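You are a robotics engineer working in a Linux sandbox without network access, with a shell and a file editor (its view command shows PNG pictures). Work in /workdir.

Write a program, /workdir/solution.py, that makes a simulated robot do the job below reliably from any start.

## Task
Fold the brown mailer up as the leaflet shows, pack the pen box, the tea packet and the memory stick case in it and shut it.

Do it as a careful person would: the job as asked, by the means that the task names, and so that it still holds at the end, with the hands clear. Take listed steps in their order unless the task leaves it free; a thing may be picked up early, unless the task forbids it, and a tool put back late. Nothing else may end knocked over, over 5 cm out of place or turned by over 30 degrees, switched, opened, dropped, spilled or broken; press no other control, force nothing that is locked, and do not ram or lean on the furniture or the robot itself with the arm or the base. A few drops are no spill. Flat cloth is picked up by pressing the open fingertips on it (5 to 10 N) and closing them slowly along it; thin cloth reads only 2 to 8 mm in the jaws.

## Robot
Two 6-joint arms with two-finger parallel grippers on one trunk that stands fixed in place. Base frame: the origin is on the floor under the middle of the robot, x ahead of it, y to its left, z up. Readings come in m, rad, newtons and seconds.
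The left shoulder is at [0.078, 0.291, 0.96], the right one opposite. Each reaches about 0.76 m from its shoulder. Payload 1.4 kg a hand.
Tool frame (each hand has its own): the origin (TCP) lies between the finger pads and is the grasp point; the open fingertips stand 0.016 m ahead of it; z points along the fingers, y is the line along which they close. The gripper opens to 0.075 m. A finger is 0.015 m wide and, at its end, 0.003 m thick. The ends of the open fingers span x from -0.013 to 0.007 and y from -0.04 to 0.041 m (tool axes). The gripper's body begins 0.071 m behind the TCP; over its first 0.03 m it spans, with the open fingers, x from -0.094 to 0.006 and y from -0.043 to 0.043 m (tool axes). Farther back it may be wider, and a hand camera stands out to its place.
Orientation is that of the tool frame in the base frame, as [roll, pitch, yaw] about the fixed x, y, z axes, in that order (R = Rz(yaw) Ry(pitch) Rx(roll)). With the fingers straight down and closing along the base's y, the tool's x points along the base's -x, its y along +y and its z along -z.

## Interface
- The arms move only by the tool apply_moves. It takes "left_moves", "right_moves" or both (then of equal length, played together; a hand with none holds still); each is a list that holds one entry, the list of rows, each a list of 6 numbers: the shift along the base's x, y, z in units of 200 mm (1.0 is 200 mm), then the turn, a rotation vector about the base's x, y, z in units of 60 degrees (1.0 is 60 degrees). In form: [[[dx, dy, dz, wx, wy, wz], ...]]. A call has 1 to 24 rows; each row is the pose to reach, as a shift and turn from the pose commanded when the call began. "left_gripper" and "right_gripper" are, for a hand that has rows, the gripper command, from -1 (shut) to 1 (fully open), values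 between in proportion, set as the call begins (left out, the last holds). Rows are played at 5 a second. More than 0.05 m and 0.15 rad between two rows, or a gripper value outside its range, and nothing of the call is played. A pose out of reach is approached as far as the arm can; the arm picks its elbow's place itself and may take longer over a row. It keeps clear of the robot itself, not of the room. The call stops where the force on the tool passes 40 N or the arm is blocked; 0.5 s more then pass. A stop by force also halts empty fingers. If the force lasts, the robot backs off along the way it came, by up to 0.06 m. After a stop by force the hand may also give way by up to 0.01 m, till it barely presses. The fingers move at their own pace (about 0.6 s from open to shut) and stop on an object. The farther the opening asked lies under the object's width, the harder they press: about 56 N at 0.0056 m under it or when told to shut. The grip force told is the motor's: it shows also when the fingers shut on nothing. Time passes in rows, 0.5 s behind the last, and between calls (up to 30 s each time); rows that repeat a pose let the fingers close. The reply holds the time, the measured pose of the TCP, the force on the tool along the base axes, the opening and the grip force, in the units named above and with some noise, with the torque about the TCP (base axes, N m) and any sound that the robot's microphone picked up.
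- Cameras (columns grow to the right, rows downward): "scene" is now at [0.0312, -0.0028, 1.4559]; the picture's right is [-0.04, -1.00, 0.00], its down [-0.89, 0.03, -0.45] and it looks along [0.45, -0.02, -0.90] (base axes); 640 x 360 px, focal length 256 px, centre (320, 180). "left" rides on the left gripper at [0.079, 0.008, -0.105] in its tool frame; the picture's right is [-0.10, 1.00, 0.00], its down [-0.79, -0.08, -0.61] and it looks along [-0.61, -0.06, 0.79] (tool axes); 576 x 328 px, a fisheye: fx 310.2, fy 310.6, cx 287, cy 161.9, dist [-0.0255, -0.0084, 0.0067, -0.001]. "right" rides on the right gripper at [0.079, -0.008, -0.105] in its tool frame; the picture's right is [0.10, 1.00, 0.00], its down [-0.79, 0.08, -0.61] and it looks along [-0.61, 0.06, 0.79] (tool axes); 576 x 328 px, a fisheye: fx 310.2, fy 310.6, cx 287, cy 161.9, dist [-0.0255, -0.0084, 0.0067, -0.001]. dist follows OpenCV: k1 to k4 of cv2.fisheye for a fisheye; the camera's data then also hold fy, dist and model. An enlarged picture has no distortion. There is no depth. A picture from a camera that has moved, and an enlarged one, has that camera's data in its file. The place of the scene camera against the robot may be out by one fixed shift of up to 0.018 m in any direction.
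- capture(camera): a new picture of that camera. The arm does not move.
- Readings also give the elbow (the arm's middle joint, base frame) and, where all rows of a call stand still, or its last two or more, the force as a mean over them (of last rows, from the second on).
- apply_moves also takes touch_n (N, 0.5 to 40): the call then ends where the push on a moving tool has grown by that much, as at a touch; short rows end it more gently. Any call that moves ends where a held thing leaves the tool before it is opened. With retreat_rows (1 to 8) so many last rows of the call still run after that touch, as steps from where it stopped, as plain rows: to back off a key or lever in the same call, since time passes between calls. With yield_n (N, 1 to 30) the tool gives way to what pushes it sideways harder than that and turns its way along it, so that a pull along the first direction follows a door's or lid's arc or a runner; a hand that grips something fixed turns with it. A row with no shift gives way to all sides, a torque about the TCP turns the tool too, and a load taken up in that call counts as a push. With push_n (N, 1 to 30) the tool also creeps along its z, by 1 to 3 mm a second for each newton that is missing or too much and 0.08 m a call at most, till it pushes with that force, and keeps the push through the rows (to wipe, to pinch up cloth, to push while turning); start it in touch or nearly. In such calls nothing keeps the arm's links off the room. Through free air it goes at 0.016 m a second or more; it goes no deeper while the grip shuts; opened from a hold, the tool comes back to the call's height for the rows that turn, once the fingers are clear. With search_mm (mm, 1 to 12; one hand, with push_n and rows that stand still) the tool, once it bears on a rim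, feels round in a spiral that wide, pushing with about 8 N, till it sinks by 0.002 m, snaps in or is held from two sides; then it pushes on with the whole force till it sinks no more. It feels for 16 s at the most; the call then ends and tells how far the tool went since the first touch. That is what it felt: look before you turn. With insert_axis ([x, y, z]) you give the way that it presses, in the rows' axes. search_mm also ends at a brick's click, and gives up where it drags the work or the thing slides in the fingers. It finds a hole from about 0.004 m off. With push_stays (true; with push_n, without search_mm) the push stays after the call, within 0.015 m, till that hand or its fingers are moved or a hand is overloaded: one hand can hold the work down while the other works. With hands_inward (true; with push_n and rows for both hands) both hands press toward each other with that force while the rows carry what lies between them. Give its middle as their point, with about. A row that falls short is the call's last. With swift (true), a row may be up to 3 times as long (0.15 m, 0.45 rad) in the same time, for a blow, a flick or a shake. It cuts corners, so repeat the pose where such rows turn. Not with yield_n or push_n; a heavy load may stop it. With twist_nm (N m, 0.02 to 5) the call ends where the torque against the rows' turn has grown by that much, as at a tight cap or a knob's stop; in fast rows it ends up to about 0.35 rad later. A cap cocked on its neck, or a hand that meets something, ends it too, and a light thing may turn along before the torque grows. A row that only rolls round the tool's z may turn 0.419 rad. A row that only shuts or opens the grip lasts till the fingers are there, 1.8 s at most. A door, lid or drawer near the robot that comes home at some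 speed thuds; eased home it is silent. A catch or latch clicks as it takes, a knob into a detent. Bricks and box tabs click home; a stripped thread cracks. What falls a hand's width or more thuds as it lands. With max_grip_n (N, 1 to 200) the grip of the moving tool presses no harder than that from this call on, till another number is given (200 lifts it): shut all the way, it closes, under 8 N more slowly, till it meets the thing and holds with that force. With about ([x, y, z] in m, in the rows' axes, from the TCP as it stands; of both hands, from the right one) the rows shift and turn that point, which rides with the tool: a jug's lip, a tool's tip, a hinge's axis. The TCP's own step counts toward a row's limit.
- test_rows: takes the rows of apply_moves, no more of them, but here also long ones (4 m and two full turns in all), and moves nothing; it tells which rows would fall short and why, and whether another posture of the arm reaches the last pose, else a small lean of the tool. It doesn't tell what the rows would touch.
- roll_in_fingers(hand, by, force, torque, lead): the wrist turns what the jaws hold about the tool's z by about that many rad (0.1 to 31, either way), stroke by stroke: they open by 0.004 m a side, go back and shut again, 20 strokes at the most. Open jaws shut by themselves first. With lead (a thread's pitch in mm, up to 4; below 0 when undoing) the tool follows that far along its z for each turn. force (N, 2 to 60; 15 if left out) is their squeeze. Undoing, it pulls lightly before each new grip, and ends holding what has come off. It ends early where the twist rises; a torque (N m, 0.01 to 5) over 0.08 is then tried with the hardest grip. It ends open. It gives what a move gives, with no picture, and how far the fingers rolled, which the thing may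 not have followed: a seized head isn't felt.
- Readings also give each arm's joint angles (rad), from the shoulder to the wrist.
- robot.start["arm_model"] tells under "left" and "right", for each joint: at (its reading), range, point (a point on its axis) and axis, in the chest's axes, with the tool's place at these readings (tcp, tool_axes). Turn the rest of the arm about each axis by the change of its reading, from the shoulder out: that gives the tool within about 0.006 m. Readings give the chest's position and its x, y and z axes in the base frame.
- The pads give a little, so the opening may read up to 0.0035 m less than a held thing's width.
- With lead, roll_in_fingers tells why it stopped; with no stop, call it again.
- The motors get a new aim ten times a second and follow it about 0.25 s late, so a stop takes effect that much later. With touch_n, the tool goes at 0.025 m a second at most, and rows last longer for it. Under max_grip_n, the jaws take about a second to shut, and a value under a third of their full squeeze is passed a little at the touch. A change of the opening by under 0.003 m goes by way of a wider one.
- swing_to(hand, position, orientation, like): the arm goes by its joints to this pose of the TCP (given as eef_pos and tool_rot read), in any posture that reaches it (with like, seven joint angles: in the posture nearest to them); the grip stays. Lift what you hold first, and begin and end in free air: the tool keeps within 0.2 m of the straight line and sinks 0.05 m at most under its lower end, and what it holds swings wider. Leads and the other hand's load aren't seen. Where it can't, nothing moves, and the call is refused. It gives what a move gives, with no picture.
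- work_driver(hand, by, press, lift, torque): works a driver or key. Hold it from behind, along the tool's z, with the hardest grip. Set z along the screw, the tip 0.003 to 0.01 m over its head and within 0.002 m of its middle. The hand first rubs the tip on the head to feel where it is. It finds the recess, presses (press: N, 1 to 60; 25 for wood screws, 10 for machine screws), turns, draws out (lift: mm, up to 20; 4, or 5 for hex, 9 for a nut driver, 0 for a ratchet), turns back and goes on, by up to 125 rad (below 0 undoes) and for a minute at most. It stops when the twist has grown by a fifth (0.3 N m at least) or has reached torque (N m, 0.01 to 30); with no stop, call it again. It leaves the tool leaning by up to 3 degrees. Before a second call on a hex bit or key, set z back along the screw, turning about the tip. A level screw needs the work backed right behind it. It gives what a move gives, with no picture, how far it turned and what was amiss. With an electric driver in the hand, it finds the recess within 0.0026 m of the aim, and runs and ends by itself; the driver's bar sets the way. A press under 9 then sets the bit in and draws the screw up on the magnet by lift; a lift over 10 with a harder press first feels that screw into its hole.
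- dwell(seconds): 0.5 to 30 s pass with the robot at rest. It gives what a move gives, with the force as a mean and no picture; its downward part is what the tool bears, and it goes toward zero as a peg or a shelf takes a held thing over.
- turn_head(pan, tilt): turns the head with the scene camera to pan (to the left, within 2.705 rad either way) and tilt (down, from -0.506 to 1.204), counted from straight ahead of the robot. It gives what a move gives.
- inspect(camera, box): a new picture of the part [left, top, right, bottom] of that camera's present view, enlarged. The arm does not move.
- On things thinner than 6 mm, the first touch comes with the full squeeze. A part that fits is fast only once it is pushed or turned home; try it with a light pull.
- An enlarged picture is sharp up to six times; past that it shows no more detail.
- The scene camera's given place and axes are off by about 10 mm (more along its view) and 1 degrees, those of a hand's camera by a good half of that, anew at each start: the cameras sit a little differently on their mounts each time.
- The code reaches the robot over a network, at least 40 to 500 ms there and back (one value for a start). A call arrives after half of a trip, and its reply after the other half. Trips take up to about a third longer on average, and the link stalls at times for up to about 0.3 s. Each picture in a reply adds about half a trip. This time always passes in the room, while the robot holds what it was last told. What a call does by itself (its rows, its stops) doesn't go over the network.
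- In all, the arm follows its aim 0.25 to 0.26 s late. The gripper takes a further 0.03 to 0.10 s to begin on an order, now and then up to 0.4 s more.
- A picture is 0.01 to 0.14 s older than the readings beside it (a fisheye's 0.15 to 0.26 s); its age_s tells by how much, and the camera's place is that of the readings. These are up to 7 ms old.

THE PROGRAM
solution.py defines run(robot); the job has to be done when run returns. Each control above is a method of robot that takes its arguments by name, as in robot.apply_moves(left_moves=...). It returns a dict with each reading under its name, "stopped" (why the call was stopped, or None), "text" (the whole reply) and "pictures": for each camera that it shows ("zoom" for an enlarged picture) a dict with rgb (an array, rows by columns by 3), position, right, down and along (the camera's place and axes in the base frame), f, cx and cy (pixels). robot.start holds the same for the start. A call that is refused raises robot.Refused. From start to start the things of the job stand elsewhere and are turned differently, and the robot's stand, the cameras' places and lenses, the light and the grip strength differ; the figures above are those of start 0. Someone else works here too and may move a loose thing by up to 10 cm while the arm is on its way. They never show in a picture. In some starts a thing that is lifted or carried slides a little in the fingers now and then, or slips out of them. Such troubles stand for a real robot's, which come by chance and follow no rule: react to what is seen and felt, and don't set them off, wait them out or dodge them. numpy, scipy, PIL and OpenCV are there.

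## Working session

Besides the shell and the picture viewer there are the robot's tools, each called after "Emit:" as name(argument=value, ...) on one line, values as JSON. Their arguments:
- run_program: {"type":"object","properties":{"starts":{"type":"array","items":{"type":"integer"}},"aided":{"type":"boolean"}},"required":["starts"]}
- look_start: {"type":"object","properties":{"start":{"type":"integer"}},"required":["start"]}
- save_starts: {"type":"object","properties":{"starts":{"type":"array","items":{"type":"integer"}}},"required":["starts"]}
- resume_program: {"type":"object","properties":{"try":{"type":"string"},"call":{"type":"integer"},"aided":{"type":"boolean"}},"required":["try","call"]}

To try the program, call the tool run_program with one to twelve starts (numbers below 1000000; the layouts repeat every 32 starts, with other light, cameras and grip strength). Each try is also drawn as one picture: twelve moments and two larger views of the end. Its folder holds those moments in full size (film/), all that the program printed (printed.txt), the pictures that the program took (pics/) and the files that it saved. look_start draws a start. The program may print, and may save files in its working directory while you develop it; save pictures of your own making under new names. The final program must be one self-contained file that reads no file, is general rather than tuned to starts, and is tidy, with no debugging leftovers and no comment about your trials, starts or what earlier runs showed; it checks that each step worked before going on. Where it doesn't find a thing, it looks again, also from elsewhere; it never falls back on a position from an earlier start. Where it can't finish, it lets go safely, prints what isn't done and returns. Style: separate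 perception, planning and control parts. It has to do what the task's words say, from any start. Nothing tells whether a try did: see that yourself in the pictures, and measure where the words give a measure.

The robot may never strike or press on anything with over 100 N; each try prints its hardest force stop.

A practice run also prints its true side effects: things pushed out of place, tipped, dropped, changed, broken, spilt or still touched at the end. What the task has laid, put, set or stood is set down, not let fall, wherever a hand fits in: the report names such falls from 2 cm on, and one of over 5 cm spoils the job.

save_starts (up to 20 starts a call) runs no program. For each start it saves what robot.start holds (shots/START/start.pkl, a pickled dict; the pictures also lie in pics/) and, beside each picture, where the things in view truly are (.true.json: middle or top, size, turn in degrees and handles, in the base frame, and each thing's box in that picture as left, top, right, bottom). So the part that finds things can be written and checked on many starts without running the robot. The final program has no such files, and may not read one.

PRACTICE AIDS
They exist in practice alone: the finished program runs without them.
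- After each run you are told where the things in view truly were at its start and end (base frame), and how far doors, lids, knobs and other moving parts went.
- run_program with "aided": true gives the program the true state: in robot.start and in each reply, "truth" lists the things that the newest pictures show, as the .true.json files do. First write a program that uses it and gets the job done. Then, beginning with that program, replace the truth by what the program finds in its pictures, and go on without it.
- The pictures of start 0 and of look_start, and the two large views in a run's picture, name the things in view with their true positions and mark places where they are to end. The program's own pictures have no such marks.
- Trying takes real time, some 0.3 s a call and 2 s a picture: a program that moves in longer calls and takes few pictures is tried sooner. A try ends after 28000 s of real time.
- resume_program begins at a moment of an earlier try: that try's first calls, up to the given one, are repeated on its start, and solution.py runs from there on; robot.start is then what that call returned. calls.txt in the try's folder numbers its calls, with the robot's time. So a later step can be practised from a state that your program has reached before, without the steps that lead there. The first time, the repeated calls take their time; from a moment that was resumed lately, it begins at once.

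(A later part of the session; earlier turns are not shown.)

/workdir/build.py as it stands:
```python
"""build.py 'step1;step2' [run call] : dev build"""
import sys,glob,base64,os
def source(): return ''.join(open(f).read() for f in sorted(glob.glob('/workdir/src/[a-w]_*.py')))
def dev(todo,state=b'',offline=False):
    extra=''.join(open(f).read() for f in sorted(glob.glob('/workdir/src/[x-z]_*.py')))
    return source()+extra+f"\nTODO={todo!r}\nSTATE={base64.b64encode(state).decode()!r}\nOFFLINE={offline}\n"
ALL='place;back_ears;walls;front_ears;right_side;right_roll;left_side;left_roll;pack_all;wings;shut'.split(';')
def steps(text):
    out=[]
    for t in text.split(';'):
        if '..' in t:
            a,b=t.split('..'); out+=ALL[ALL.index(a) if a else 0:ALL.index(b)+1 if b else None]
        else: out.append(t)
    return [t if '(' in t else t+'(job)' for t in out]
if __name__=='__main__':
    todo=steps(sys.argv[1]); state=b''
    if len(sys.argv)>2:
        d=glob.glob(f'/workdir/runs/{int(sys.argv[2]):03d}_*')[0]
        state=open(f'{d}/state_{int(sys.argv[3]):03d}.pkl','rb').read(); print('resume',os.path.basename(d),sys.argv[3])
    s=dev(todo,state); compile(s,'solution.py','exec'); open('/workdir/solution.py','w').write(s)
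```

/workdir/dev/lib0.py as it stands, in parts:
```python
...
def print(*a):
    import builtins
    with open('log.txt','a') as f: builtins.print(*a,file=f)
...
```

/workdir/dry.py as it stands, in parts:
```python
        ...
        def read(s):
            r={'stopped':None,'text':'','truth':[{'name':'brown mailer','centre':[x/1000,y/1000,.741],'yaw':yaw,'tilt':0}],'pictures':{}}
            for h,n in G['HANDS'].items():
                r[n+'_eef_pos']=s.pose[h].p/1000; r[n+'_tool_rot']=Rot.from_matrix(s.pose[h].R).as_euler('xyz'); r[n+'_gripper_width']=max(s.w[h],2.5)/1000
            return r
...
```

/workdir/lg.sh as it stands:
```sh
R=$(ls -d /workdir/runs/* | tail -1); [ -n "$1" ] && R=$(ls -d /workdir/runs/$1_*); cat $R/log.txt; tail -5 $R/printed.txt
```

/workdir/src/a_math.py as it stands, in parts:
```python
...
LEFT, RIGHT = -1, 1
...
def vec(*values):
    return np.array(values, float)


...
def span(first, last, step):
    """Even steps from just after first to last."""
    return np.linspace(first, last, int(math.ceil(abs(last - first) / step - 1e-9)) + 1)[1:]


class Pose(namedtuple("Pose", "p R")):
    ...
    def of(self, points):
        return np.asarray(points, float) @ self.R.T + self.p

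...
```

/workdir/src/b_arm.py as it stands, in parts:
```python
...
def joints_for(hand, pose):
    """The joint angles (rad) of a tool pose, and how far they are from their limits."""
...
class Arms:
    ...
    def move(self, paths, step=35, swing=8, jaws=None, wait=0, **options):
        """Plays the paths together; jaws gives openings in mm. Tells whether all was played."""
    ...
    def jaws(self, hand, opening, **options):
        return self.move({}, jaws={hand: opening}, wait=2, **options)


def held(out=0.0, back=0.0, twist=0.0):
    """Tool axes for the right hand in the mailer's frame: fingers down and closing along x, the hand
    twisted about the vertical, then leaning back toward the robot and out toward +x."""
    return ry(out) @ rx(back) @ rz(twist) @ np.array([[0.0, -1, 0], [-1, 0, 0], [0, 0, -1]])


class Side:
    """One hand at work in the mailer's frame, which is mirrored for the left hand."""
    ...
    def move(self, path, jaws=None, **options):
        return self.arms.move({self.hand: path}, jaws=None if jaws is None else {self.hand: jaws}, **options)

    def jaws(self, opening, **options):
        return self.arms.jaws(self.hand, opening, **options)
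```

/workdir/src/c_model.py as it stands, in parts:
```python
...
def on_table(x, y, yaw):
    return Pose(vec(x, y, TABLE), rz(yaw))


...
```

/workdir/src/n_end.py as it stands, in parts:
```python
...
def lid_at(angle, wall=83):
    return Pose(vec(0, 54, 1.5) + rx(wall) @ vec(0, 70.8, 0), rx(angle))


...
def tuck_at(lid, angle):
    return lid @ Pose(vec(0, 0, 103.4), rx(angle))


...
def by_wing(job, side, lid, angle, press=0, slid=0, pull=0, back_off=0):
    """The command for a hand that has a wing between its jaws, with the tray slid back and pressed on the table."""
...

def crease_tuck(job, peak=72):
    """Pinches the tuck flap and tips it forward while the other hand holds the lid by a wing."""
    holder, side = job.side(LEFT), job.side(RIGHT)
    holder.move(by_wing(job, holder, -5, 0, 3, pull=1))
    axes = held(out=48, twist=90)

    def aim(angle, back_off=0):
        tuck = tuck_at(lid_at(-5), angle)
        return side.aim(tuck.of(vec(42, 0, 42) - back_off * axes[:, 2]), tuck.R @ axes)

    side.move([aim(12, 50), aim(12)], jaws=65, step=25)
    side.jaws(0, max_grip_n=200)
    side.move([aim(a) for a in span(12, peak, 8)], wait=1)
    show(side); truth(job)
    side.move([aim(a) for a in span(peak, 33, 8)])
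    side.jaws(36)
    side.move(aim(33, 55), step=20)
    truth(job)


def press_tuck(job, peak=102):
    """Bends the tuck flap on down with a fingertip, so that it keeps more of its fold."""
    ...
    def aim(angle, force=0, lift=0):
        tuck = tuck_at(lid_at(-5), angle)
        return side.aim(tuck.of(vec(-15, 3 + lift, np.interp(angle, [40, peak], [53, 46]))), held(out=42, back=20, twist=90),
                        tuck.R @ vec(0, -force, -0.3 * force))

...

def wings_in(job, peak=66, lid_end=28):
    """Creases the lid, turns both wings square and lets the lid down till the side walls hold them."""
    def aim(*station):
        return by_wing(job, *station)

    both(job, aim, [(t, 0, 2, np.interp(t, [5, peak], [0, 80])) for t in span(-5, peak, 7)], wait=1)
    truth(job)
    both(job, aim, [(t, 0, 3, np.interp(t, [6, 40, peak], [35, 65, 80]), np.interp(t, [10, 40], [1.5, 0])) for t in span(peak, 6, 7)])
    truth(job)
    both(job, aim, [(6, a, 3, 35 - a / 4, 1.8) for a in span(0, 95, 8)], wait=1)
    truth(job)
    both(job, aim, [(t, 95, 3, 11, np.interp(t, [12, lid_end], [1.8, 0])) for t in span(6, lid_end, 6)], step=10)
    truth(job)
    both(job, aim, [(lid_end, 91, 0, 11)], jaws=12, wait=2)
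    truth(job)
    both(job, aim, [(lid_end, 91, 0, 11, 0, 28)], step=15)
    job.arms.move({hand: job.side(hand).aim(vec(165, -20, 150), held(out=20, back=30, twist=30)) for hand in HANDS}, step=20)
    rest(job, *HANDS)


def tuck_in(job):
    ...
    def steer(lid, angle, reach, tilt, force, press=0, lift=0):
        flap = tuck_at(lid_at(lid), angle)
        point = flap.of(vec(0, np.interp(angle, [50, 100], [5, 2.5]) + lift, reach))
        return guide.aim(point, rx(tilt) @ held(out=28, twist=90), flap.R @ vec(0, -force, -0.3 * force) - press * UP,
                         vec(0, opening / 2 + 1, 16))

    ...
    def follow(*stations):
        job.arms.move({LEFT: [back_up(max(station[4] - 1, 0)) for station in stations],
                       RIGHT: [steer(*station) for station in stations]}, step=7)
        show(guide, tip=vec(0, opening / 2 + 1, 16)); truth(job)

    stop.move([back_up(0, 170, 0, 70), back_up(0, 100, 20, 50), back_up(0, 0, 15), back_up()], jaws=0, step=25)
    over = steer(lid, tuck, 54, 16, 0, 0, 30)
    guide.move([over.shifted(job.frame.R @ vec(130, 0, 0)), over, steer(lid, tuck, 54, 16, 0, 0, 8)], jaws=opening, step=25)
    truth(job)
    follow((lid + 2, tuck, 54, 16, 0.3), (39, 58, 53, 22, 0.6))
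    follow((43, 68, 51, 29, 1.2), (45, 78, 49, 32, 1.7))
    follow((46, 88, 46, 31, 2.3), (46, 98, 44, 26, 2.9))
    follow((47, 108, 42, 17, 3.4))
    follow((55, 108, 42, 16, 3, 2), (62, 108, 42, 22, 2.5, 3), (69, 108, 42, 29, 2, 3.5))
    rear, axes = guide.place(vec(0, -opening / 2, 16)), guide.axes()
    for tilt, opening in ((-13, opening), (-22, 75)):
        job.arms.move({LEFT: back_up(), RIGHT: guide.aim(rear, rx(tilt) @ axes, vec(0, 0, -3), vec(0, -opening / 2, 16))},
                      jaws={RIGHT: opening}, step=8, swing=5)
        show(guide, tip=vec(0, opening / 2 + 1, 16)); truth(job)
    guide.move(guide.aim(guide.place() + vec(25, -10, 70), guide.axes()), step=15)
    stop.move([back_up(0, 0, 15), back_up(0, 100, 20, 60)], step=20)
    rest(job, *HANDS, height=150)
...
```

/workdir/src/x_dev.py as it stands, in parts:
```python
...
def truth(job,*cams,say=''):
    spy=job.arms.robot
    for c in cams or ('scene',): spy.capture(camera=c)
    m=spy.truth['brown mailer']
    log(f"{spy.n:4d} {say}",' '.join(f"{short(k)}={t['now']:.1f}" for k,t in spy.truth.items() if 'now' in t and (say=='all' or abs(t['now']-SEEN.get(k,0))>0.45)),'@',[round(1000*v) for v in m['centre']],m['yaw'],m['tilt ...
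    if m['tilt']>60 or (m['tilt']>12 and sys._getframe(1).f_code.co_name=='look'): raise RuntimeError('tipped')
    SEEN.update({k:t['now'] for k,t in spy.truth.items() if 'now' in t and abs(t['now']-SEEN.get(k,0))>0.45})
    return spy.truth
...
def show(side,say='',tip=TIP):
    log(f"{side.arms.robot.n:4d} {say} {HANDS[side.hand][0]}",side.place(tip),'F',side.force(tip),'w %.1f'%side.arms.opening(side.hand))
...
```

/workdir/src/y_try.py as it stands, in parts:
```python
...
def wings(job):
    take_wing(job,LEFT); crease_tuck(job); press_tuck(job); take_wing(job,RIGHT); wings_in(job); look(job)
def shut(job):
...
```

```bash
cd /workdir && sh lg.sh
```

```text
== wings(job)
 290  l [131.3  68.6 130.4] F [-0.4 -0.1 -0.5] w 2.2
 294  r [ 43.8  35.3 197.2] F [-1.5  1.6 -1.1] w 1.9
 295  Rfe=89.4 Row=89.5 Rwt=89.1 Riw=90.3 FW=83.5 Rbe=89.4 BW=83.4 Lfe=89.4 Rw=-1.1 Low=89.6 lid=2.3 Liw=96.4 Lwt=82.9 Lbe=89.4 Lw=-1.1 tuck flap=71.9 @ [409, 39, 743] -90.0 1
 299  lid=0.8 Lw=-0.6 tuck flap=34.4 @ [409, 40, 742] -90.0 
 301  r [-18.7  47.8 195.7] F [ 0.2 -1.1 -5.1] w 0.0
 302  Lw=0.2 tuck flap=71.6 @ [407, 41, 742] -91.0 
 304  Lw=6.0 tuck flap=38.5 @ [396, 47, 743] -97.0 1
 306  r [131.4  68.4 131.4] F [-0.6  0.1 -0.8] w 0.1
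 308  Rw=4.8 Lw=2.7 @ [473, 29, 741] -96.0 
 310  Rw=1.5 Lw=7.0 @ [437, 40, 742] -99.0 1
 312  Rfe=91.1 Row=90.4 Rbe=91.1 Rw=82.4 Lw=100.2 @ [403, 46, 749] -97.0 9
 314  Rfe=89.5 Row=89.7 Rbe=89.5 Rw=87.6 Lw=96.3 @ [423, 40, 743] -92.0 1
 316  Rw=91.1 Lw=90.1 @ [425, 48, 742] -91.0 
 320  Rw=79.4 lid=23.0 Lw=79.8 tuck flap=30.1 @ [394, 89, 741] -93.0 
   state 321
== shut(job)
 325   @ [386, 89, 741] -90.0 
 326  r [ -5.3 -34.3 171. ] F [-0.9 -1.8 -3.6] w 58.0
 327  Rw=81.7 lid=27.5 Liw=93.0 Lwt=87.4 Lw=82.1 tuck flap=80.4 @ [385, 89, 742] -90.0 1
 328  r [ -8.3 -36.  142.9] F [-0.4 -0.4 -3.8] w 58.1
 329  tuck flap=47.4 @ [385, 89, 741] -90.0 
 330  r [ -9.  -13.1 146.4] F [-2.7  1.7 -7.4] w 58.1
 331  Rw=81.2 lid=26.4 Lwt=86.4 Lw=81.4 @ [386, 89, 748] -90.0 7
 332  r [-12.2 -15.6 138.5] F [-2.1  3.5 -7.1] w 57.7
 333  lid=25.7 tuck flap=45.8 @ [384, 89, 741] -89.0 
 334  r [-20.7 -10.1 113.3] F [ -2.2   1.6 -10.3] w 58.1
 335  tuck flap=68.9 @ [384, 90, 741] -89.0 
 336  r [-19.8 -17.1 130. ] F [-1.4  0.3 -5. ] w 58.0
 337  tuck flap=48.1 @ [384, 90, 741] -88.0 
 338  r [-20.4 -35.6 134.7] F [-1.3 -0.4 -4.9] w 75.4
 339  tuck flap=47.1 @ [384, 90, 741] -88.0 
 343   @ [382, 89, 741] -87.0 
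 347  r [  2.3 -14.3  80.1] F [-0.7 -0.7 -7. ] w 0.0
 348  lid=27.2 Lw=82.1 tuck flap=93.2 @ [392, 207, 741] -85.0 
 351  tuck flap=50.8 @ [392, 207, 741] -85.0 
 355 all Rfe=89.4 Row=89.5 Rwt=88.9 Riw=90.5 FW=83.6 Rbe=89.4 BW=83.4 Lfe=89.4 Rw=81.4 Low=89.5 lid=26.8 Liw=93.0 Lwt=86.5 Lbe=89.4 Lw=81.8 tuck flap=50.8 @ [392, 207, 741] -85.0 
   state 355
```

```bash
cd /workdir && cat > /tmp/s.py <<'E'
import sys; sys.path.insert(0,'/workdir'); import build
exec(build.source())
for X in (385,410):
  side=Side(None,RIGHT,on_table(X,40,-90))
  for x in (42,0,-30):
    for lean in (20,35,48,60):
        axes=held(out=lean,twist=90); out=[]
        for a in (12,35,72,90,100,110):
            t=tuck_at(lid_at(-5),a); p=side.aim(t.of(vec(x,0,42)),t.R@axes); q,m=joints_for(RIGHT,p)
            out.append('%5.2f'%m)
        print(X,x,lean,*out,p.of([-44,0,-166.4]).round(), p.of([[79,0,-105],[-94,0,-100]])[:,2].round())
E
python3 /tmp/s.py
```

```text
385 42 20  0.27  0.97  0.72  0.17 -0.24 -0.56 [236. -23. 856.] [881. 867.]
385 42 35  0.62  1.07  0.56  0.04 -0.32 -0.59 [247. -71. 859.] [890. 865.]
385 42 48  0.86  1.04  0.48 -0.04 -0.35 -0.59 [ 267. -108.  864.] [898. 866.]
385 42 60  0.66  0.83  0.47 -0.06 -0.33 -0.53 [ 291. -138.  870.] [906. 868.]
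385 0 20  0.06  0.92  0.88  0.28 -0.12 -0.44 [236.  19. 856.] [881. 867.]
385 0 35  0.48  1.13  0.70  0.14 -0.20 -0.46 [247. -29. 859.] [890. 865.]
385 0 48  0.84  1.10  0.60  0.05 -0.23 -0.46 [267. -66. 864.] [898. 866.]
385 0 60  0.71  0.91  0.51  0.02 -0.22 -0.41 [291. -96. 870.] [906. 868.]
385 -30 20 -0.11  0.74  0.89  0.36 -0.04 -0.35 [236.  49. 856.] [881. 867.]
385 -30 35  0.33  1.17  0.81  0.21 -0.11 -0.37 [247.   1. 859.] [890. 865.]
385 -30 48  0.72  1.14  0.67  0.12 -0.15 -0.37 [267. -36. 864.] [898. 866.]
385 -30 60  0.76  0.96  0.53  0.08 -0.15 -0.33 [291. -66. 870.] [906. 868.]
410 42 20  0.10  0.95  0.78  0.20 -0.19 -0.49 [261. -23. 856.] [881. 867.]
410 42 35  0.46  1.04  0.63  0.08 -0.26 -0.52 [272. -71. 859.] [890. 865.]
410 42 48  0.77  1.01  0.56  0.02 -0.28 -0.51 [ 292. -108.  864.] [898. 866.]
410 42 60  0.64  0.80  0.52  0.00 -0.25 -0.45 [ 316. -138.  870.] [906. 868.]
410 0 20 -0.12  0.80  0.88  0.31 -0.07 -0.37 [261.  19. 856.] [881. 867.]
410 0 35  0.29  1.10  0.77  0.17 -0.15 -0.40 [272. -29. 859.] [890. 865.]
410 0 48  0.64  1.08  0.66  0.10 -0.17 -0.39 [292. -66. 864.] [898. 866.]
410 0 60  0.70  0.88  0.54  0.07 -0.16 -0.34 [316. -96. 870.] [906. 868.]
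410 -30 20 -0.28  0.60  0.90  0.38  0.01 -0.29 [261.  49. 856.] [881. 867.]
410 -30 35  0.15  1.04  0.82  0.24 -0.07 -0.31 [272.   1. 859.] [890. 865.]
410 -30 48  0.52  1.12  0.69  0.16 -0.10 -0.31 [292. -36. 864.] [898. 866.]
410 -30 60  0.74  0.93  0.57  0.13 -0.09 -0.27 [316. -66. 870.] [906. 868.]
```

```bash
cd /workdir && python3 - <<'E'
s=open('src/n_end.py').read()
a=s.index('def crease_tuck'); b=s.index('def wings_in')
s=s[:a]+'''def crease_tuck(job, peak=100):
    """Pinches the tuck flap and tips it forward while the other hand holds the lid by a wing."""
    holder, side = job.side(LEFT), job.side(RIGHT)
    holder.move(by_wing(job, holder, -5, 0, 3, pull=1))
    axes = held(out=48, twist=90)

    def lid(angle):
        return np.interp(angle, [50, peak], [-5, -16])

    def aim(angle, back_off=0):
        tuck = tuck_at(lid_at(lid(angle)), angle)
        return side.aim(tuck.of(vec(42, 0, 42) - back_off * axes[:, 2]), tuck.R @ axes)

    def bend(angles, **options):
        job.arms.move({LEFT: [by_wing(job, holder, lid(a), 0, 3, pull=1) for a in angles],
                       RIGHT: [aim(a) for a in angles]}, **options)

    side.move([aim(12, 50), aim(12)], jaws=65, step=25)
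    side.jaws(0, max_grip_n=200)
    bend(span(12, peak, 8), wait=1)
    show(side); truth(job)
    bend(span(peak, peak / 2, 8))
    side.jaws(36)
    side.move(aim(peak / 2, 55), step=20)
    truth(job)


'''+s[b:]
s=s.replace('''    follow((lid + 2, tuck, 54, 16, 0.3), (39, 58, 53, 22, 0.6))
    follow((43, 68, 51, 29, 1.2), (45, 78, 49, 32, 1.7))
    follow((46, 88, 46, 31, 2.3), (46, 98, 44, 26, 2.9))
    follow((47, 108, 42, 17, 3.4))
''','''    follow((lid + 1, tuck, 54, 16, 0.2), (37, 58, 53, 22, 0.6))
    follow((42, 68, 51, 29, 1.4), (43, 78, 49, 31, 2.2))
    follow((43, 88, 47, 30, 3), (44, 98, 44, 26, 3.6))
    follow((47, 108, 42, 17, 3.8))
''').replace('flap.R @ vec(0, -force, -0.3 * force)','flap.R @ vec(0, -force, -force * np.interp(angle, [75, 108], [0.45, 0]))')
open('src/n_end.py','w').write(s)
s=open('src/y_try.py').read()
s=s.replace("press_tuck(job); ","")
open('src/y_try.py','w').write(s)
E
python3 dry.py "setup(job,400,40);wings" 400,40,-90 | grep -v wings_in;  python3 dry.py "setup(job,385,40);wings" 385,40,-90 | grep -v wings_in; python3 build.py 'wings;shut' 60 288
```

```text
POSE (400.0, 40.0, -90.0)
**bend:1<crease_tuck:19<wings:1                      margin 0.06 r4 gap 170 ('f-', 'f-') axes 322 plate 46 table 122
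POSE (385.0, 40.0, -90.0)
**bend:1<crease_tuck:19<wings:1                      margin 0.02 r4 gap 170 ('f-', 'f-') axes 322 plate 33 table 122
resume 060_start22 288
```

```bash
cd /workdir && python3 - <<'E'
s=open('src/n_end.py').read()
s=s.replace("def crease_tuck(job, peak=100)","def crease_tuck(job, peak=98)").replace("""pull=1))
    axes = held(out=48, twist=90)

    def lid""","""pull=1))
    axes = held(out=44, twist=90)

    def lid""").replace("tuck.of(vec(42, 0, 42) - back_off","tuck.of(vec(0, 0, 44) - back_off").replace("[50, peak], [-5, -16]","[50, peak], [-5, -18]")
open('src/n_end.py','w').write(s)
E
python3 dry.py "setup(job,400,40);wings" 400,40,-90 -v | grep 'margin' | grep crease_tuck;  python3 dry.py "setup(job,385,40);wings" 385,40,-90 | grep -v wings_in; python3 build.py 'wings;shut' 60 288
```

```text
  crease_tuck:3<wings:1                              margin 0.42 r4 gap 999  axes 999 plate 999 table 999
  crease_tuck:17<wings:1                             margin 0.43 r4 gap 128 ('f-', 'base') axes 274 plate 105 table 128
  crease_tuck:18<wings:1                             margin 0.47 l4 gap 128 ('f+', 'base') axes 274 plate 284 table 128
**bend:1<crease_tuck:19<wings:1                      margin 0.05 l4 gap 128 ('f-', 'base') axes 276 plate 56 table 120
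**bend:1<crease_tuck:21<wings:1                      margin 0.12 l4 gap 129 ('f-', 'f-') axes 288 plate 72 table 122
  crease_tuck:22<wings:1                             margin 0.47 l4 gap 128 ('f-', 'f-') axes 288 plate 189 table 128
  crease_tuck:23<wings:1                             margin 0.47 l4 gap 143 ('f-', 'f-') axes 305 plate 188 table 128
POSE (385.0, 40.0, -90.0)
**bend:1<crease_tuck:19<wings:1                      margin 0.12 l4 gap 128 ('f-', 'f-') axes 278 plate 45 table 120
resume 060_start22 288
```

```bash
cd /workdir && sed -i 's/def crease_tuck(job, peak=98)/def crease_tuck(job, peak=96)/; s/\[50, peak\], \[-5, -18\]/[50, peak], [-5, -13]/' src/n_end.py; python3 dry.py "setup(job,410,40);wings" 410,40,-90 | grep crease_tuck;  python3 dry.py "setup(job,385,40);wings" 385,40,-90 | grep -v wings_in; python3 build.py 'wings;shut' 60 288
```

```text
POSE (385.0, 40.0, -90.0)
resume 060_start22 288
```

Emit:
resume_program(try="060_start22", call=288, aided=true)

```text
start 22: the program ran to its end; ended at 617 s after 31 calls; force stops 0; side effects: mailer lid is still touched; picture: runs/065_start22/film.png
truly, at the start (base frame, m): brown mailer middle [0.396, 0.133, 0.741], turned -107.0 degrees; pen box middle [0.31, -0.288, 0.748], turned -104.0 degrees; brown mailer inside top [0.4, 0.132, 0.743], turned -107.0 degrees; tea packet middle [0.443, -0.337, 0.748], turned -108.0 degrees; memory stick case middle [0.604, -0.339, 0.748], turned 14.0 degrees; brown mailer right front ear middle [0.277, 0.048, 0.741], turned to -0.0 degrees (shut 90.0, open 0.0); brown mailer right outer wall middle [0.357, 0.008, 0.741], turned to -0.0 degrees (shut 90.0, open 0.0); brown mailer right wall top middle [0.346, -0.029, 0.741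], turned to 0.0 degrees (shut 90.0, open 0.0); brown mailer right inner wall middle [0.334, -0.066, 0.741], turned to 0.0 degrees (shut 90.0, open 0.0); brown mailer front wall middle [0.311, 0.16, 0.741], turned to 0.0 degrees (shut 90.0, open 0.0); brown mailer right back ear middle [0.446, -0.004, 0.741], turned to 0.0 degrees (shut 90.0, open 0.0); brown mailer back wall middle [0.482, 0.107, 0.741], turned to -0.0 degrees (shut 90.0, open 0.0); brown mailer left front ear middle [0.346, 0.271, 0.741], turned to -0.0 degrees (shut 90.0, open 0.0); brown mailer right lid wing middle [0.532, -0.025, 0.741], turned to 0.0 degrees (shut 90.0, open 0.0); brown mailer left outer wall middle [0.435, 0.259, 0.741], turned to -0.0 degrees (shut 90.0, open 0.0); brown mailer lid middle [0.566, 0.081, 0.741], turned to -0.0 degrees (shut 90.0, open 0.0)
truly, at the end (base frame, m): brown mailer middle [0.431, 0.039, 0.741], turned -88.0 degrees; pen box middle [0.343, -0.359, 0.748], turned -98.0 degrees; brown mailer inside top [0.435, 0.04, 0.743], turned -88.0 degrees; tea packet middle [0.418, 0.036, 0.751], turned -88.0 degrees; memory stick case middle [0.464, 0.04, 0.751], turned 92.0 degrees; brown mailer back wall middle [0.489, 0.042, 0.777], turned to 83.3 degrees (shut 90.0, open 0.0); brown mailer lid middle [0.467, 0.041, 0.857], turned to 37.6 degrees (shut 90.0, open 0.0); brown mailer right back ear middle [0.469, -0.052, 0.778], turned to 89.4 degrees (shut 90.0, open 0.0); brown mailer left lid wing middle [0.441, 0.126, 0.843], turned to 87.3 degrees (shut 90.0, open 0.0); brown mailer left inner wall middle [0.428, 0.128, 0.778], turned to 93.4 degrees (shut 90.0, open 0.0); brown mailer left wall top middle [0.428, 0.132, 0.813], turned to 86.0 degrees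 (shut 90.0, open 0.0); brown mailer right lid wing middle [0.448, -0.046, 0.843], turned to 87.2 degrees (shut 90.0, open 0.0); brown mailer left outer wall middle [0.428, 0.135, 0.777], turned to 89.5 degrees (shut 90.0, open 0.0); brown mailer right inner wall middle [0.435, -0.049, 0.778], turned to 90.4 degrees (shut 90.0, open 0.0); brown mailer right wall top middle [0.435, -0.053, 0.813], turned to 89.0 degrees (shut 90.0, open 0.0); brown mailer right outer wall middle [0.435, -0.057, 0.777], turned to 89.5 degrees (shut 90.0, open 0.0)
truly, parts that move: brown mailer right front ear turns from 90 (shut) to 0 (open) degrees: -0 at the start, -0 to 89.4 on the way, 89.4 at the end; brown mailer right outer wall turns from 90 (shut) to 0 (open) degrees: -0 at the start, -0 to 89.5 on the way, 89.5 at the end; brown mailer right wall top turns from 90 (shut) to 0 (open) degrees: 0 at the start, 0 to 89.1 on the way, 89 at the end; brown mailer right inner wall turns from 90 (shut) to 0 (open) degrees: 0 at the start, 0 to 90.4 on the way, 90.4 at the end; brown mailer front wall turns from 90 (shut) to 0 (open) degrees: 0 at the start, 0 to 83.6 on the way, 83.6 at the end; brown mailer right back ear turns from 90 (shut) to 0 (open) degrees: 0 at the start, 0 to 89.4 on the way, 89.4 at the end; brown mailer back wall turns from 90 (shut) to 0 (open) degrees: -0 at the start, -0 to 83.4 on the way, 83.3 at the end; brown mailer left front ear turns from 90 (shut) to 0 (open) degrees: -0 at the start, -0 to 89.4 on the way, 89.4 at the end
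```

```bash
cd /workdir && sh lg.sh
```

```text
== wings(job)
 290  l [131.8  69.1 130.2] F [-0.5 -0.1 -0.5] w 2.2
 294  r [  3.2  46.  185. ] F [-0.5 -0.5 -0.5] w 2.0
 295  Rfe=89.4 Row=89.5 Rwt=89.1 Riw=90.3 FW=83.5 Rbe=89.4 BW=83.4 Lfe=89.4 Rw=-1.1 Low=89.6 Liw=96.4 Lwt=82.9 Lbe=89.4 Lw=-0.5 tuck flap=95.2 @ [409, 40, 747] -90.0 6
 299  tuck flap=48.4 @ [409, 39, 743] -90.0 1
 301  r [130.7  67.7 131.5] F [-0.4  0.2 -0.8] w 2.2
 303  Rw=-0.2 Liw=93.4 Lwt=86.0 Lw=0.2 @ [490, 40, 745] -91.0 4
 305  Rw=-1.0 @ [448, 41, 741] -91.0 
 307  Rw=95.7 Lw=86.1 @ [427, 33, 743] -86.0 2
 309  Rw=97.3 Lw=90.9 @ [424, 34, 745] -88.0 4
 311  Rw=87.2 Lw=87.2 @ [434, 39, 741] -89.0 
 315  tuck flap=43.8 @ [434, 39, 741] -89.0 
   state 316
== shut(job)
  !! 319 right hand out of reach, approached as far as the arm can: row 23 (row 23: the arm can't take that pose from this posture; short by 0.012 m and 0.0 rad)
  File "solution.py", line 807, in tuck_in
  File "solution.py", line 255, in move
  File "solution.py", line 213, in move
  File "solution.py", line 855, in call
RuntimeError: reach
```

```bash
cd /workdir && python3 build.py 'job.folds.update(lid=37.6);shut' 65 316
```

```text
resume 065_start22 316
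```

Emit:
resume_program(try="065_start22", call=316, aided=true)

```text
start 22: the program ran to its end; ended at 660 s after 34 calls; force stops 0; side effects: none; picture: runs/066_start22/film.png
truly, at the start (base frame, m): brown mailer middle [0.396, 0.133, 0.741], turned -107.0 degrees; pen box middle [0.31, -0.288, 0.748], turned -104.0 degrees; brown mailer inside top [0.4, 0.132, 0.743], turned -107.0 degrees; tea packet middle [0.443, -0.337, 0.748], turned -108.0 degrees; memory stick case middle [0.604, -0.339, 0.748], turned 14.0 degrees; brown mailer right front ear middle [0.277, 0.048, 0.741], turned to -0.0 degrees (shut 90.0, open 0.0); brown mailer right outer wall middle [0.357, 0.008, 0.741], turned to -0.0 degrees (shut 90.0, open 0.0); brown mailer right wall top middle [0.346, -0.029, 0.741], turned to 0.0 degrees (shut 90.0, open 0.0); brown mailer right inner wall middle [0.334, -0.066, 0.741], turned to 0.0 degrees (shut 90.0, open 0.0); brown mailer front wall middle [0.311, 0.16, 0.741], turned to 0.0 degrees (shut 90.0, open 0.0); brown mailer right back ear middle [0.446, -0.004, 0.741], turned to 0.0 degrees (shut 90.0, open 0.0); brown mailer back wall middle [0.482, 0.107, 0.741], turned to -0.0 degrees (shut 90.0, open 0.0); brown mailer left front ear middle [0.346, 0.271, 0.741], turned to -0.0 degrees (shut 90.0, open 0.0); brown mailer right lid wing middle [0.532, -0.025, 0.741], turned to 0.0 degrees (shut 90.0, open 0.0); brown mailer left outer wall middle [0.435, 0.259, 0.741], turned to -0.0 degrees (shut 90.0, open 0.0); brown mailer lid middle [0.566, 0.081, 0.741], turned to -0.0 degrees (shut 90.0, open 0.0)
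truly, at the end (base frame, m): brown mailer middle [0.431, 0.037, 0.741], turned -88.0 degrees; pen box middle [0.343, -0.359, 0.748], turned -98.0 degrees; red t-shirt middle [0.48, 0.578, 0.77]; brown mailer left wall top middle [0.427, 0.13, 0.813], turned to 85.7 degrees (shut 90.0, open 0.0); brown mailer left front ear middle [0.393, 0.128, 0.778], turned to 89.4 degrees (shut 90.0, open 0.0); brown mailer left outer wall middle [0.427, 0.133, 0.777], turned to 89.6 degrees (shut 90.0, open 0.0); brown mailer left inner wall middle [0.427, 0.126, 0.778], turned to 93.7 degrees (shut 90.0, open 0.0); brown mailer left lid wing middle [0.439, 0.123, 0.783], turned to 89.2 degrees (shut 90.0, open 0.0); brown mailer left back ear middle [0.461, 0.131, 0.778], turned to 89.4 degrees (shut 90.0, open 0.0); brown mailer right front ear middle [0.401, -0.057, 0.778], turned to 89.4 degrees (shut 90.0, open 0.0); brown mailer right wall top middle [0.435, -0.055, 0.813], turned to 88.8 degrees (shut 90.0, open 0.0); brown mailer right outer wall middle [0.435, -0.059, 0.777], turned to 89.5 degrees (shut 90.0, open 0.0); brown mailer front wall middle [0.373, 0.035, 0.776], turned to 83.6 degrees (shut 90.0, open 0.0); brown mailer tuck flap middle [0.384, 0.035, 0.776], turned to 79.6 degrees (shut 90.0, open 0.0); brown mailer right inner wall middle [0.434, -0.052, 0.778], turned to 90.6 degrees (shut 90.0, open 0.0); brown mailer lid middle [0.441, 0.038, 0.81], turned to 99.1 degrees (shut 90.0, open 0.0)
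truly, parts that move: brown mailer right front ear turns from 90 (shut) to 0 (open) degrees: -0 at the start, -0 to 89.4 on the way, 89.4 at the end; brown mailer right outer wall turns from 90 (shut) to 0 (open) degrees: -0 at the start, -0 to 89.5 on the way, 89.5 at the end; brown mailer right wall top turns from 90 (shut) to 0 (open) degrees: 0 at the start, 0 to 89.1 on the way, 88.8 at the end; brown mailer right inner wall turns from 90 (shut) to 0 (open) degrees: 0 at the start, 0 to 90.6 on the way, 90.6 at the end; brown mailer front wall turns from 90 (shut) to 0 (open) degrees: 0 at the start, 0 to 83.6 on the way, 83.6 at the end; brown mailer right back ear turns from 90 (shut) to 0 (open) degrees: 0 at the start, 0 to 89.4 on the way, 89.4 at the end; brown mailer back wall turns from 90 (shut) to 0 (open) degrees: -0 at the start, -0 to 83.4 on the way, 83.4 at the end; brown mailer left front ear turns from 90 (shut) to 0 (open) degrees: -0 at the start, -0 to 89.4 on the way, 89.4 at the end
```

```bash
cd /workdir && sh lg.sh
```

```text
== job.folds.update(lid=37.6)
   state 316
== shut(job)
 320  Rfe=89.4 Row=89.5 Rwt=89.0 Riw=90.4 FW=83.6 Rbe=89.4 BW=83.3 Lfe=89.4 Rw=87.3 Low=89.5 lid=37.6 Liw=93.4 Lwt=86.0 Lbe=89.4 Lw=87.3 tuck flap=43.8 @ [431, 39, 741] -88.0 
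 321  r [  1.4 -51.3 155. ] F [-0.3  0.3 -0.9] w 57.9
 322  Rw=88.0 lid=43.9 Lw=88.0 tuck flap=64.0 @ [431, 39, 741] -88.0 
 323  r [  3.  -49.1 129. ] F [-1.3  2.7 -3.1] w 57.9
 324  lid=49.5 tuck flap=83.7 @ [433, 40, 741] -87.0 
 325  r [  3.1 -37.2 114.1] F [-0.7  3.3 -2.6] w 58.2
 326  lid=51.4 tuck flap=104.5 @ [433, 40, 741] -87.0 
 327  r [  2.7 -28.1 109.3] F [-1.   3.2 -2.8] w 58.3
 328  tuck flap=116.8 @ [433, 40, 741] -87.0 
 329  r [  1.3 -30.5  69. ] F [ 0.2  0.3 -2.6] w 58.2
 330  Rw=88.7 lid=71.2 Lw=88.7 tuck flap=122.5 @ [433, 40, 741] -87.0 
 331  r [  1.6 -34.2  80.4] F [ 0.4 -1.3 -2.3] w 58.4
 332  lid=69.4 tuck flap=118.1 @ [433, 40, 741] -87.0 
 333  r [  1.8 -50.4  86.1] F [ 0.3 -1.7 -2. ] w 74.9
 334  lid=68.9 tuck flap=94.4 @ [434, 39, 741] -87.0 
 338  tuck flap=92.5 @ [431, 37, 741] -88.0 
 342  r [  1.9 -17.4  74.1] F [-0.  -0.8 -5.2] w 0.0
 343  Rw=89.2 lid=99.1 Lw=89.2 tuck flap=79.6 @ [431, 37, 741] -88.0 
 346   @ [431, 37, 741] -88.0 
 350 all Rfe=89.4 Row=89.5 Rwt=88.8 Riw=90.6 FW=83.6 Rbe=89.4 BW=83.4 Lfe=89.4 Rw=89.2 Low=89.6 lid=99.1 Liw=93.7 Lwt=85.7 Lbe=89.4 Lw=89.2 tuck flap=79.6 @ [431, 37, 741] -88.0 
   state 350
```

```bash
cd /workdir && ls runs/*/look_*.pkl | wc -l; ls runs/*/tip_*.pkl | tr '\n' ' '; ls runs/*/look_*.pkl | sed 's/runs.//; s/_start22.look//; s/.pkl//' | tr '\n' ' '; python3 - <<'E'
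import pickle,glob,cv2,numpy as np
fs=['056_start22/look_003','056_start22/look_068','058_start22/look_136','060_start22/look_214','060_start22/look_288','066_start22/look_350']
allf=sorted(glob.glob('runs/*/look_*.pkl'))
def near(f):
    r,n=f.split('/look_'); c=[a for a in allf if r in a]; return min(c,key=lambda a:abs(int(a[-7:-4])-int(n)))
ims=[]
for f in fs:
    d=pickle.load(open(near(f),'rb')); p=d['pic']; print(near(f),p['rgb'].shape,p['f'],p['cx'],p['cy'],[k for k in p])
    im=p['rgb']; s=min(520/im.shape[1],400/im.shape[0]); im=cv2.resize(im,None,fx=s,fy=s,interpolation=cv2.INTER_AREA); o=np.zeros((400,520,3),np.uint8); o[:im.shape[0],:im.shape[1]]=im; ims.append(o)
cv2.imwrite('v/m.png',np.vstack([np.hstack(ims[:3]),np.hstack(ims[3:])])[:,:,::-1])
E
```

```text
59
runs/056_start22/tip_022.pkl runs/056_start22/tip_050.pkl runs/056_start22/tip_072.pkl runs/057_start22/tip_072.pkl runs/057_start22/tip_089.pkl runs/057_start22/tip_106.pkl runs/057_start22/tip_122.pkl runs/057_start22/tip_138.pkl runs/058_start22/tip_072.pkl runs/058_start22/tip_089.pkl runs/058_start22/tip_162.pkl runs/059_start22/tip_162.pkl 056_004 056_011 056_018 056_046 056_068 057_085 057_102 057_118 057_134 057_150 057_155 057_167 057_172 057_184 057_189 057_201 057_206 057_218 057_223 057_234 057_245 057_251 058_085 058_102 058_107 058_119 058_124 058_136 058_141 058_152 058_158 058_187 059_141 059_152 059_158 059_187 059_216 059_221 060_214 060_219 060_230 060_255 060_266 060_277 060_288 060_316 060_331 060_339 061_339 061_347 062_318 062_341 062_349 064_321 064_344 064_352 065_316 066_339 066_347 runs/056_start22/look_004.pkl (360, 640, 3) 619.9 390.2 217.0 ['position', 'right', 'down', 'along', 'f', 'cx', 'cy', 'age_s', 'rgb']
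runs/056_start22/look_068.pkl (360, 640, 3) 647.4 329.3 229.3 ['position', 'right', 'down', 'along', 'f', 'cx', 'cy', 'age_s', 'rgb']
runs/058_start22/look_136.pkl (360, 640, 3) 773.5 329.6 267.6 ['position', 'right', 'down', 'along', 'f', 'cx', 'cy', 'age_s', 'rgb']
runs/060_start22/look_214.pkl (360, 640, 3) 740.7 367.3 271.5 ['position', 'right', 'down', 'along', 'f', 'cx', 'cy', 'age_s', 'rgb']
runs/060_start22/look_288.pkl (360, 640, 3) 740.7 318.5 277.6 ['position', 'right', 'down', 'along', 'f', 'cx', 'cy', 'age_s', 'rgb']
runs/066_start22/look_347.pkl (360, 640, 3) 1197.3 324.9 261.4 ['position', 'right', 'down', 'along', 'f', 'cx', 'cy', 'age_s', 'rgb']
```

View /workdir/v/m.png

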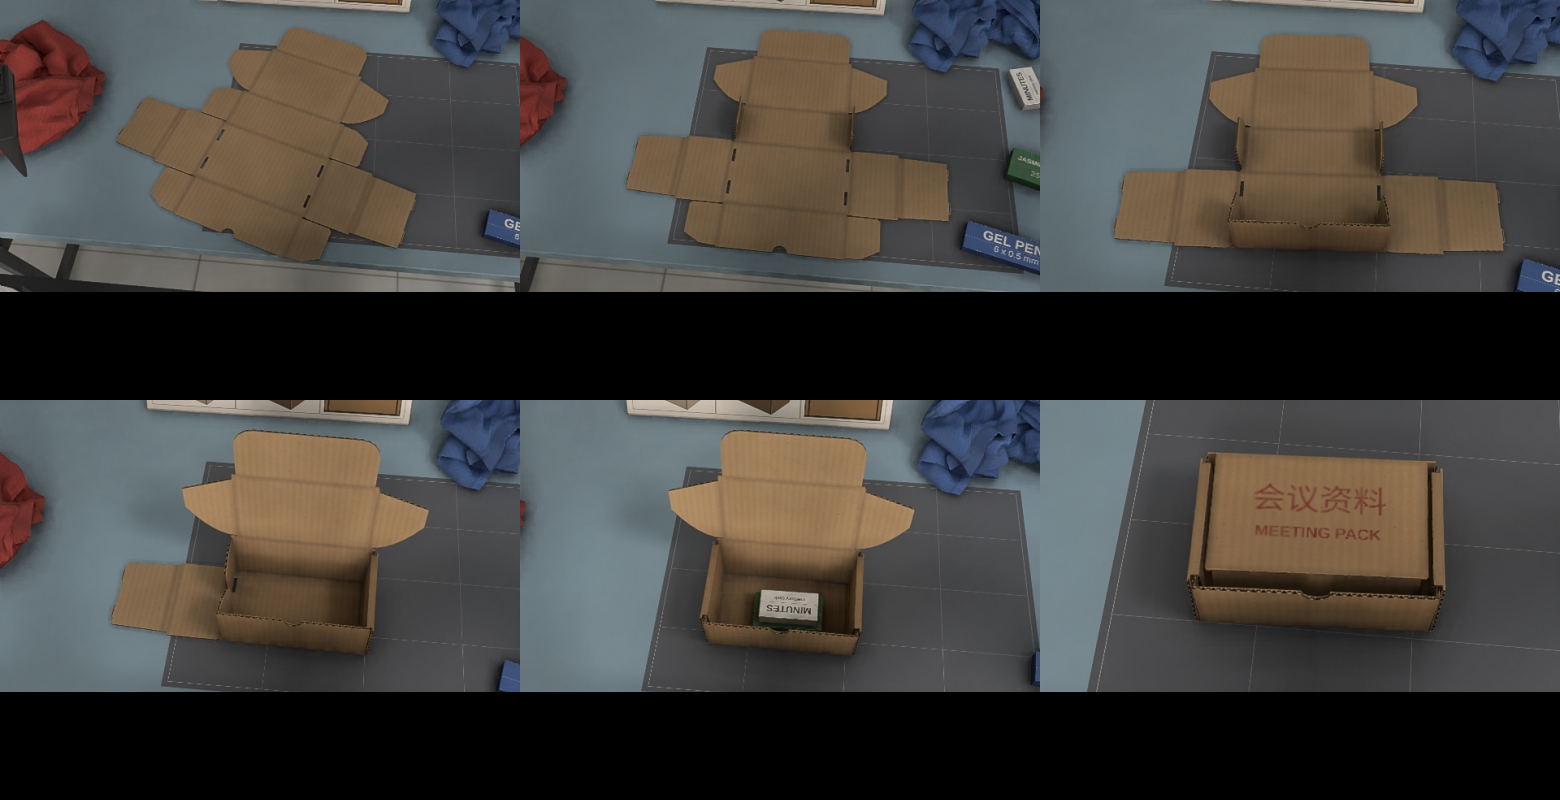

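```bash
cd /workdir && python3 - <<'E'
import pickle,glob,cv2,numpy as np,json
ims=[]
for n in range(0,32,2):
    im=cv2.imread(f'shots/{n}/pics/000_scene.png'); im=cv2.resize(im[20:320,90:590],(400,240),interpolation=cv2.INTER_AREA); cv2.putText(im,str(n),(3,18),0,.6,(0,255,255),2); ims.append(im)
cv2.imwrite('v/m.png',np.vstack([np.hstack(ims[i:i+4]) for i in range(0,16,4)]))
ims=[]
for f in ['056_start22/tip_022','056_start22/tip_050','056_start22/tip_072','058_start22/tip_089','058_start22/tip_162','057_start22/tip_106']:
    d=pickle.load(open('runs/'+f+'.pkl','rb')); im=d['pic']['rgb']; ims.append(im[:,100:540,::-1])
cv2.imwrite('v/t.png',np.vstack([np.hstack(ims[:3]),np.hstack(ims[3:])]))
z=[];names={}
for n in range(32):
    t=json.load(open(glob.glob(f'shots/{n}/pics/000_scene.true.json')[0]))
    t=t if isinstance(t,list) else t.get('things',t)
    for a in t:
        if not a['name'].startswith('brown mailer '): names.setdefault(a['name'],[]).append((a.get('centre') or a.get('top'),a.get('size')))
for k,v in names.items(): print(k,len(v),np.min([a[0] for a in v],0),np.max([a[0] for a in v],0),v[0][1],len({str(a[1]) for a in v}))
E
```

```text
brown mailer 32 [0.323 0.07  0.741] [0.488 0.327 0.741] [0.191, 0.108, 0.003] 1
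pen box 32 [ 0.248 -0.385  0.748] [0.492 0.013 0.748] [0.148, 0.042, 0.016] 1
tea packet 32 [ 0.329 -0.365  0.748] [ 0.603 -0.05   0.748] [0.09, 0.052, 0.016] 1
memory stick case 32 [ 0.343 -0.372  0.748] [ 0.668 -0.033  0.748] [0.075, 0.04, 0.016] 1
```

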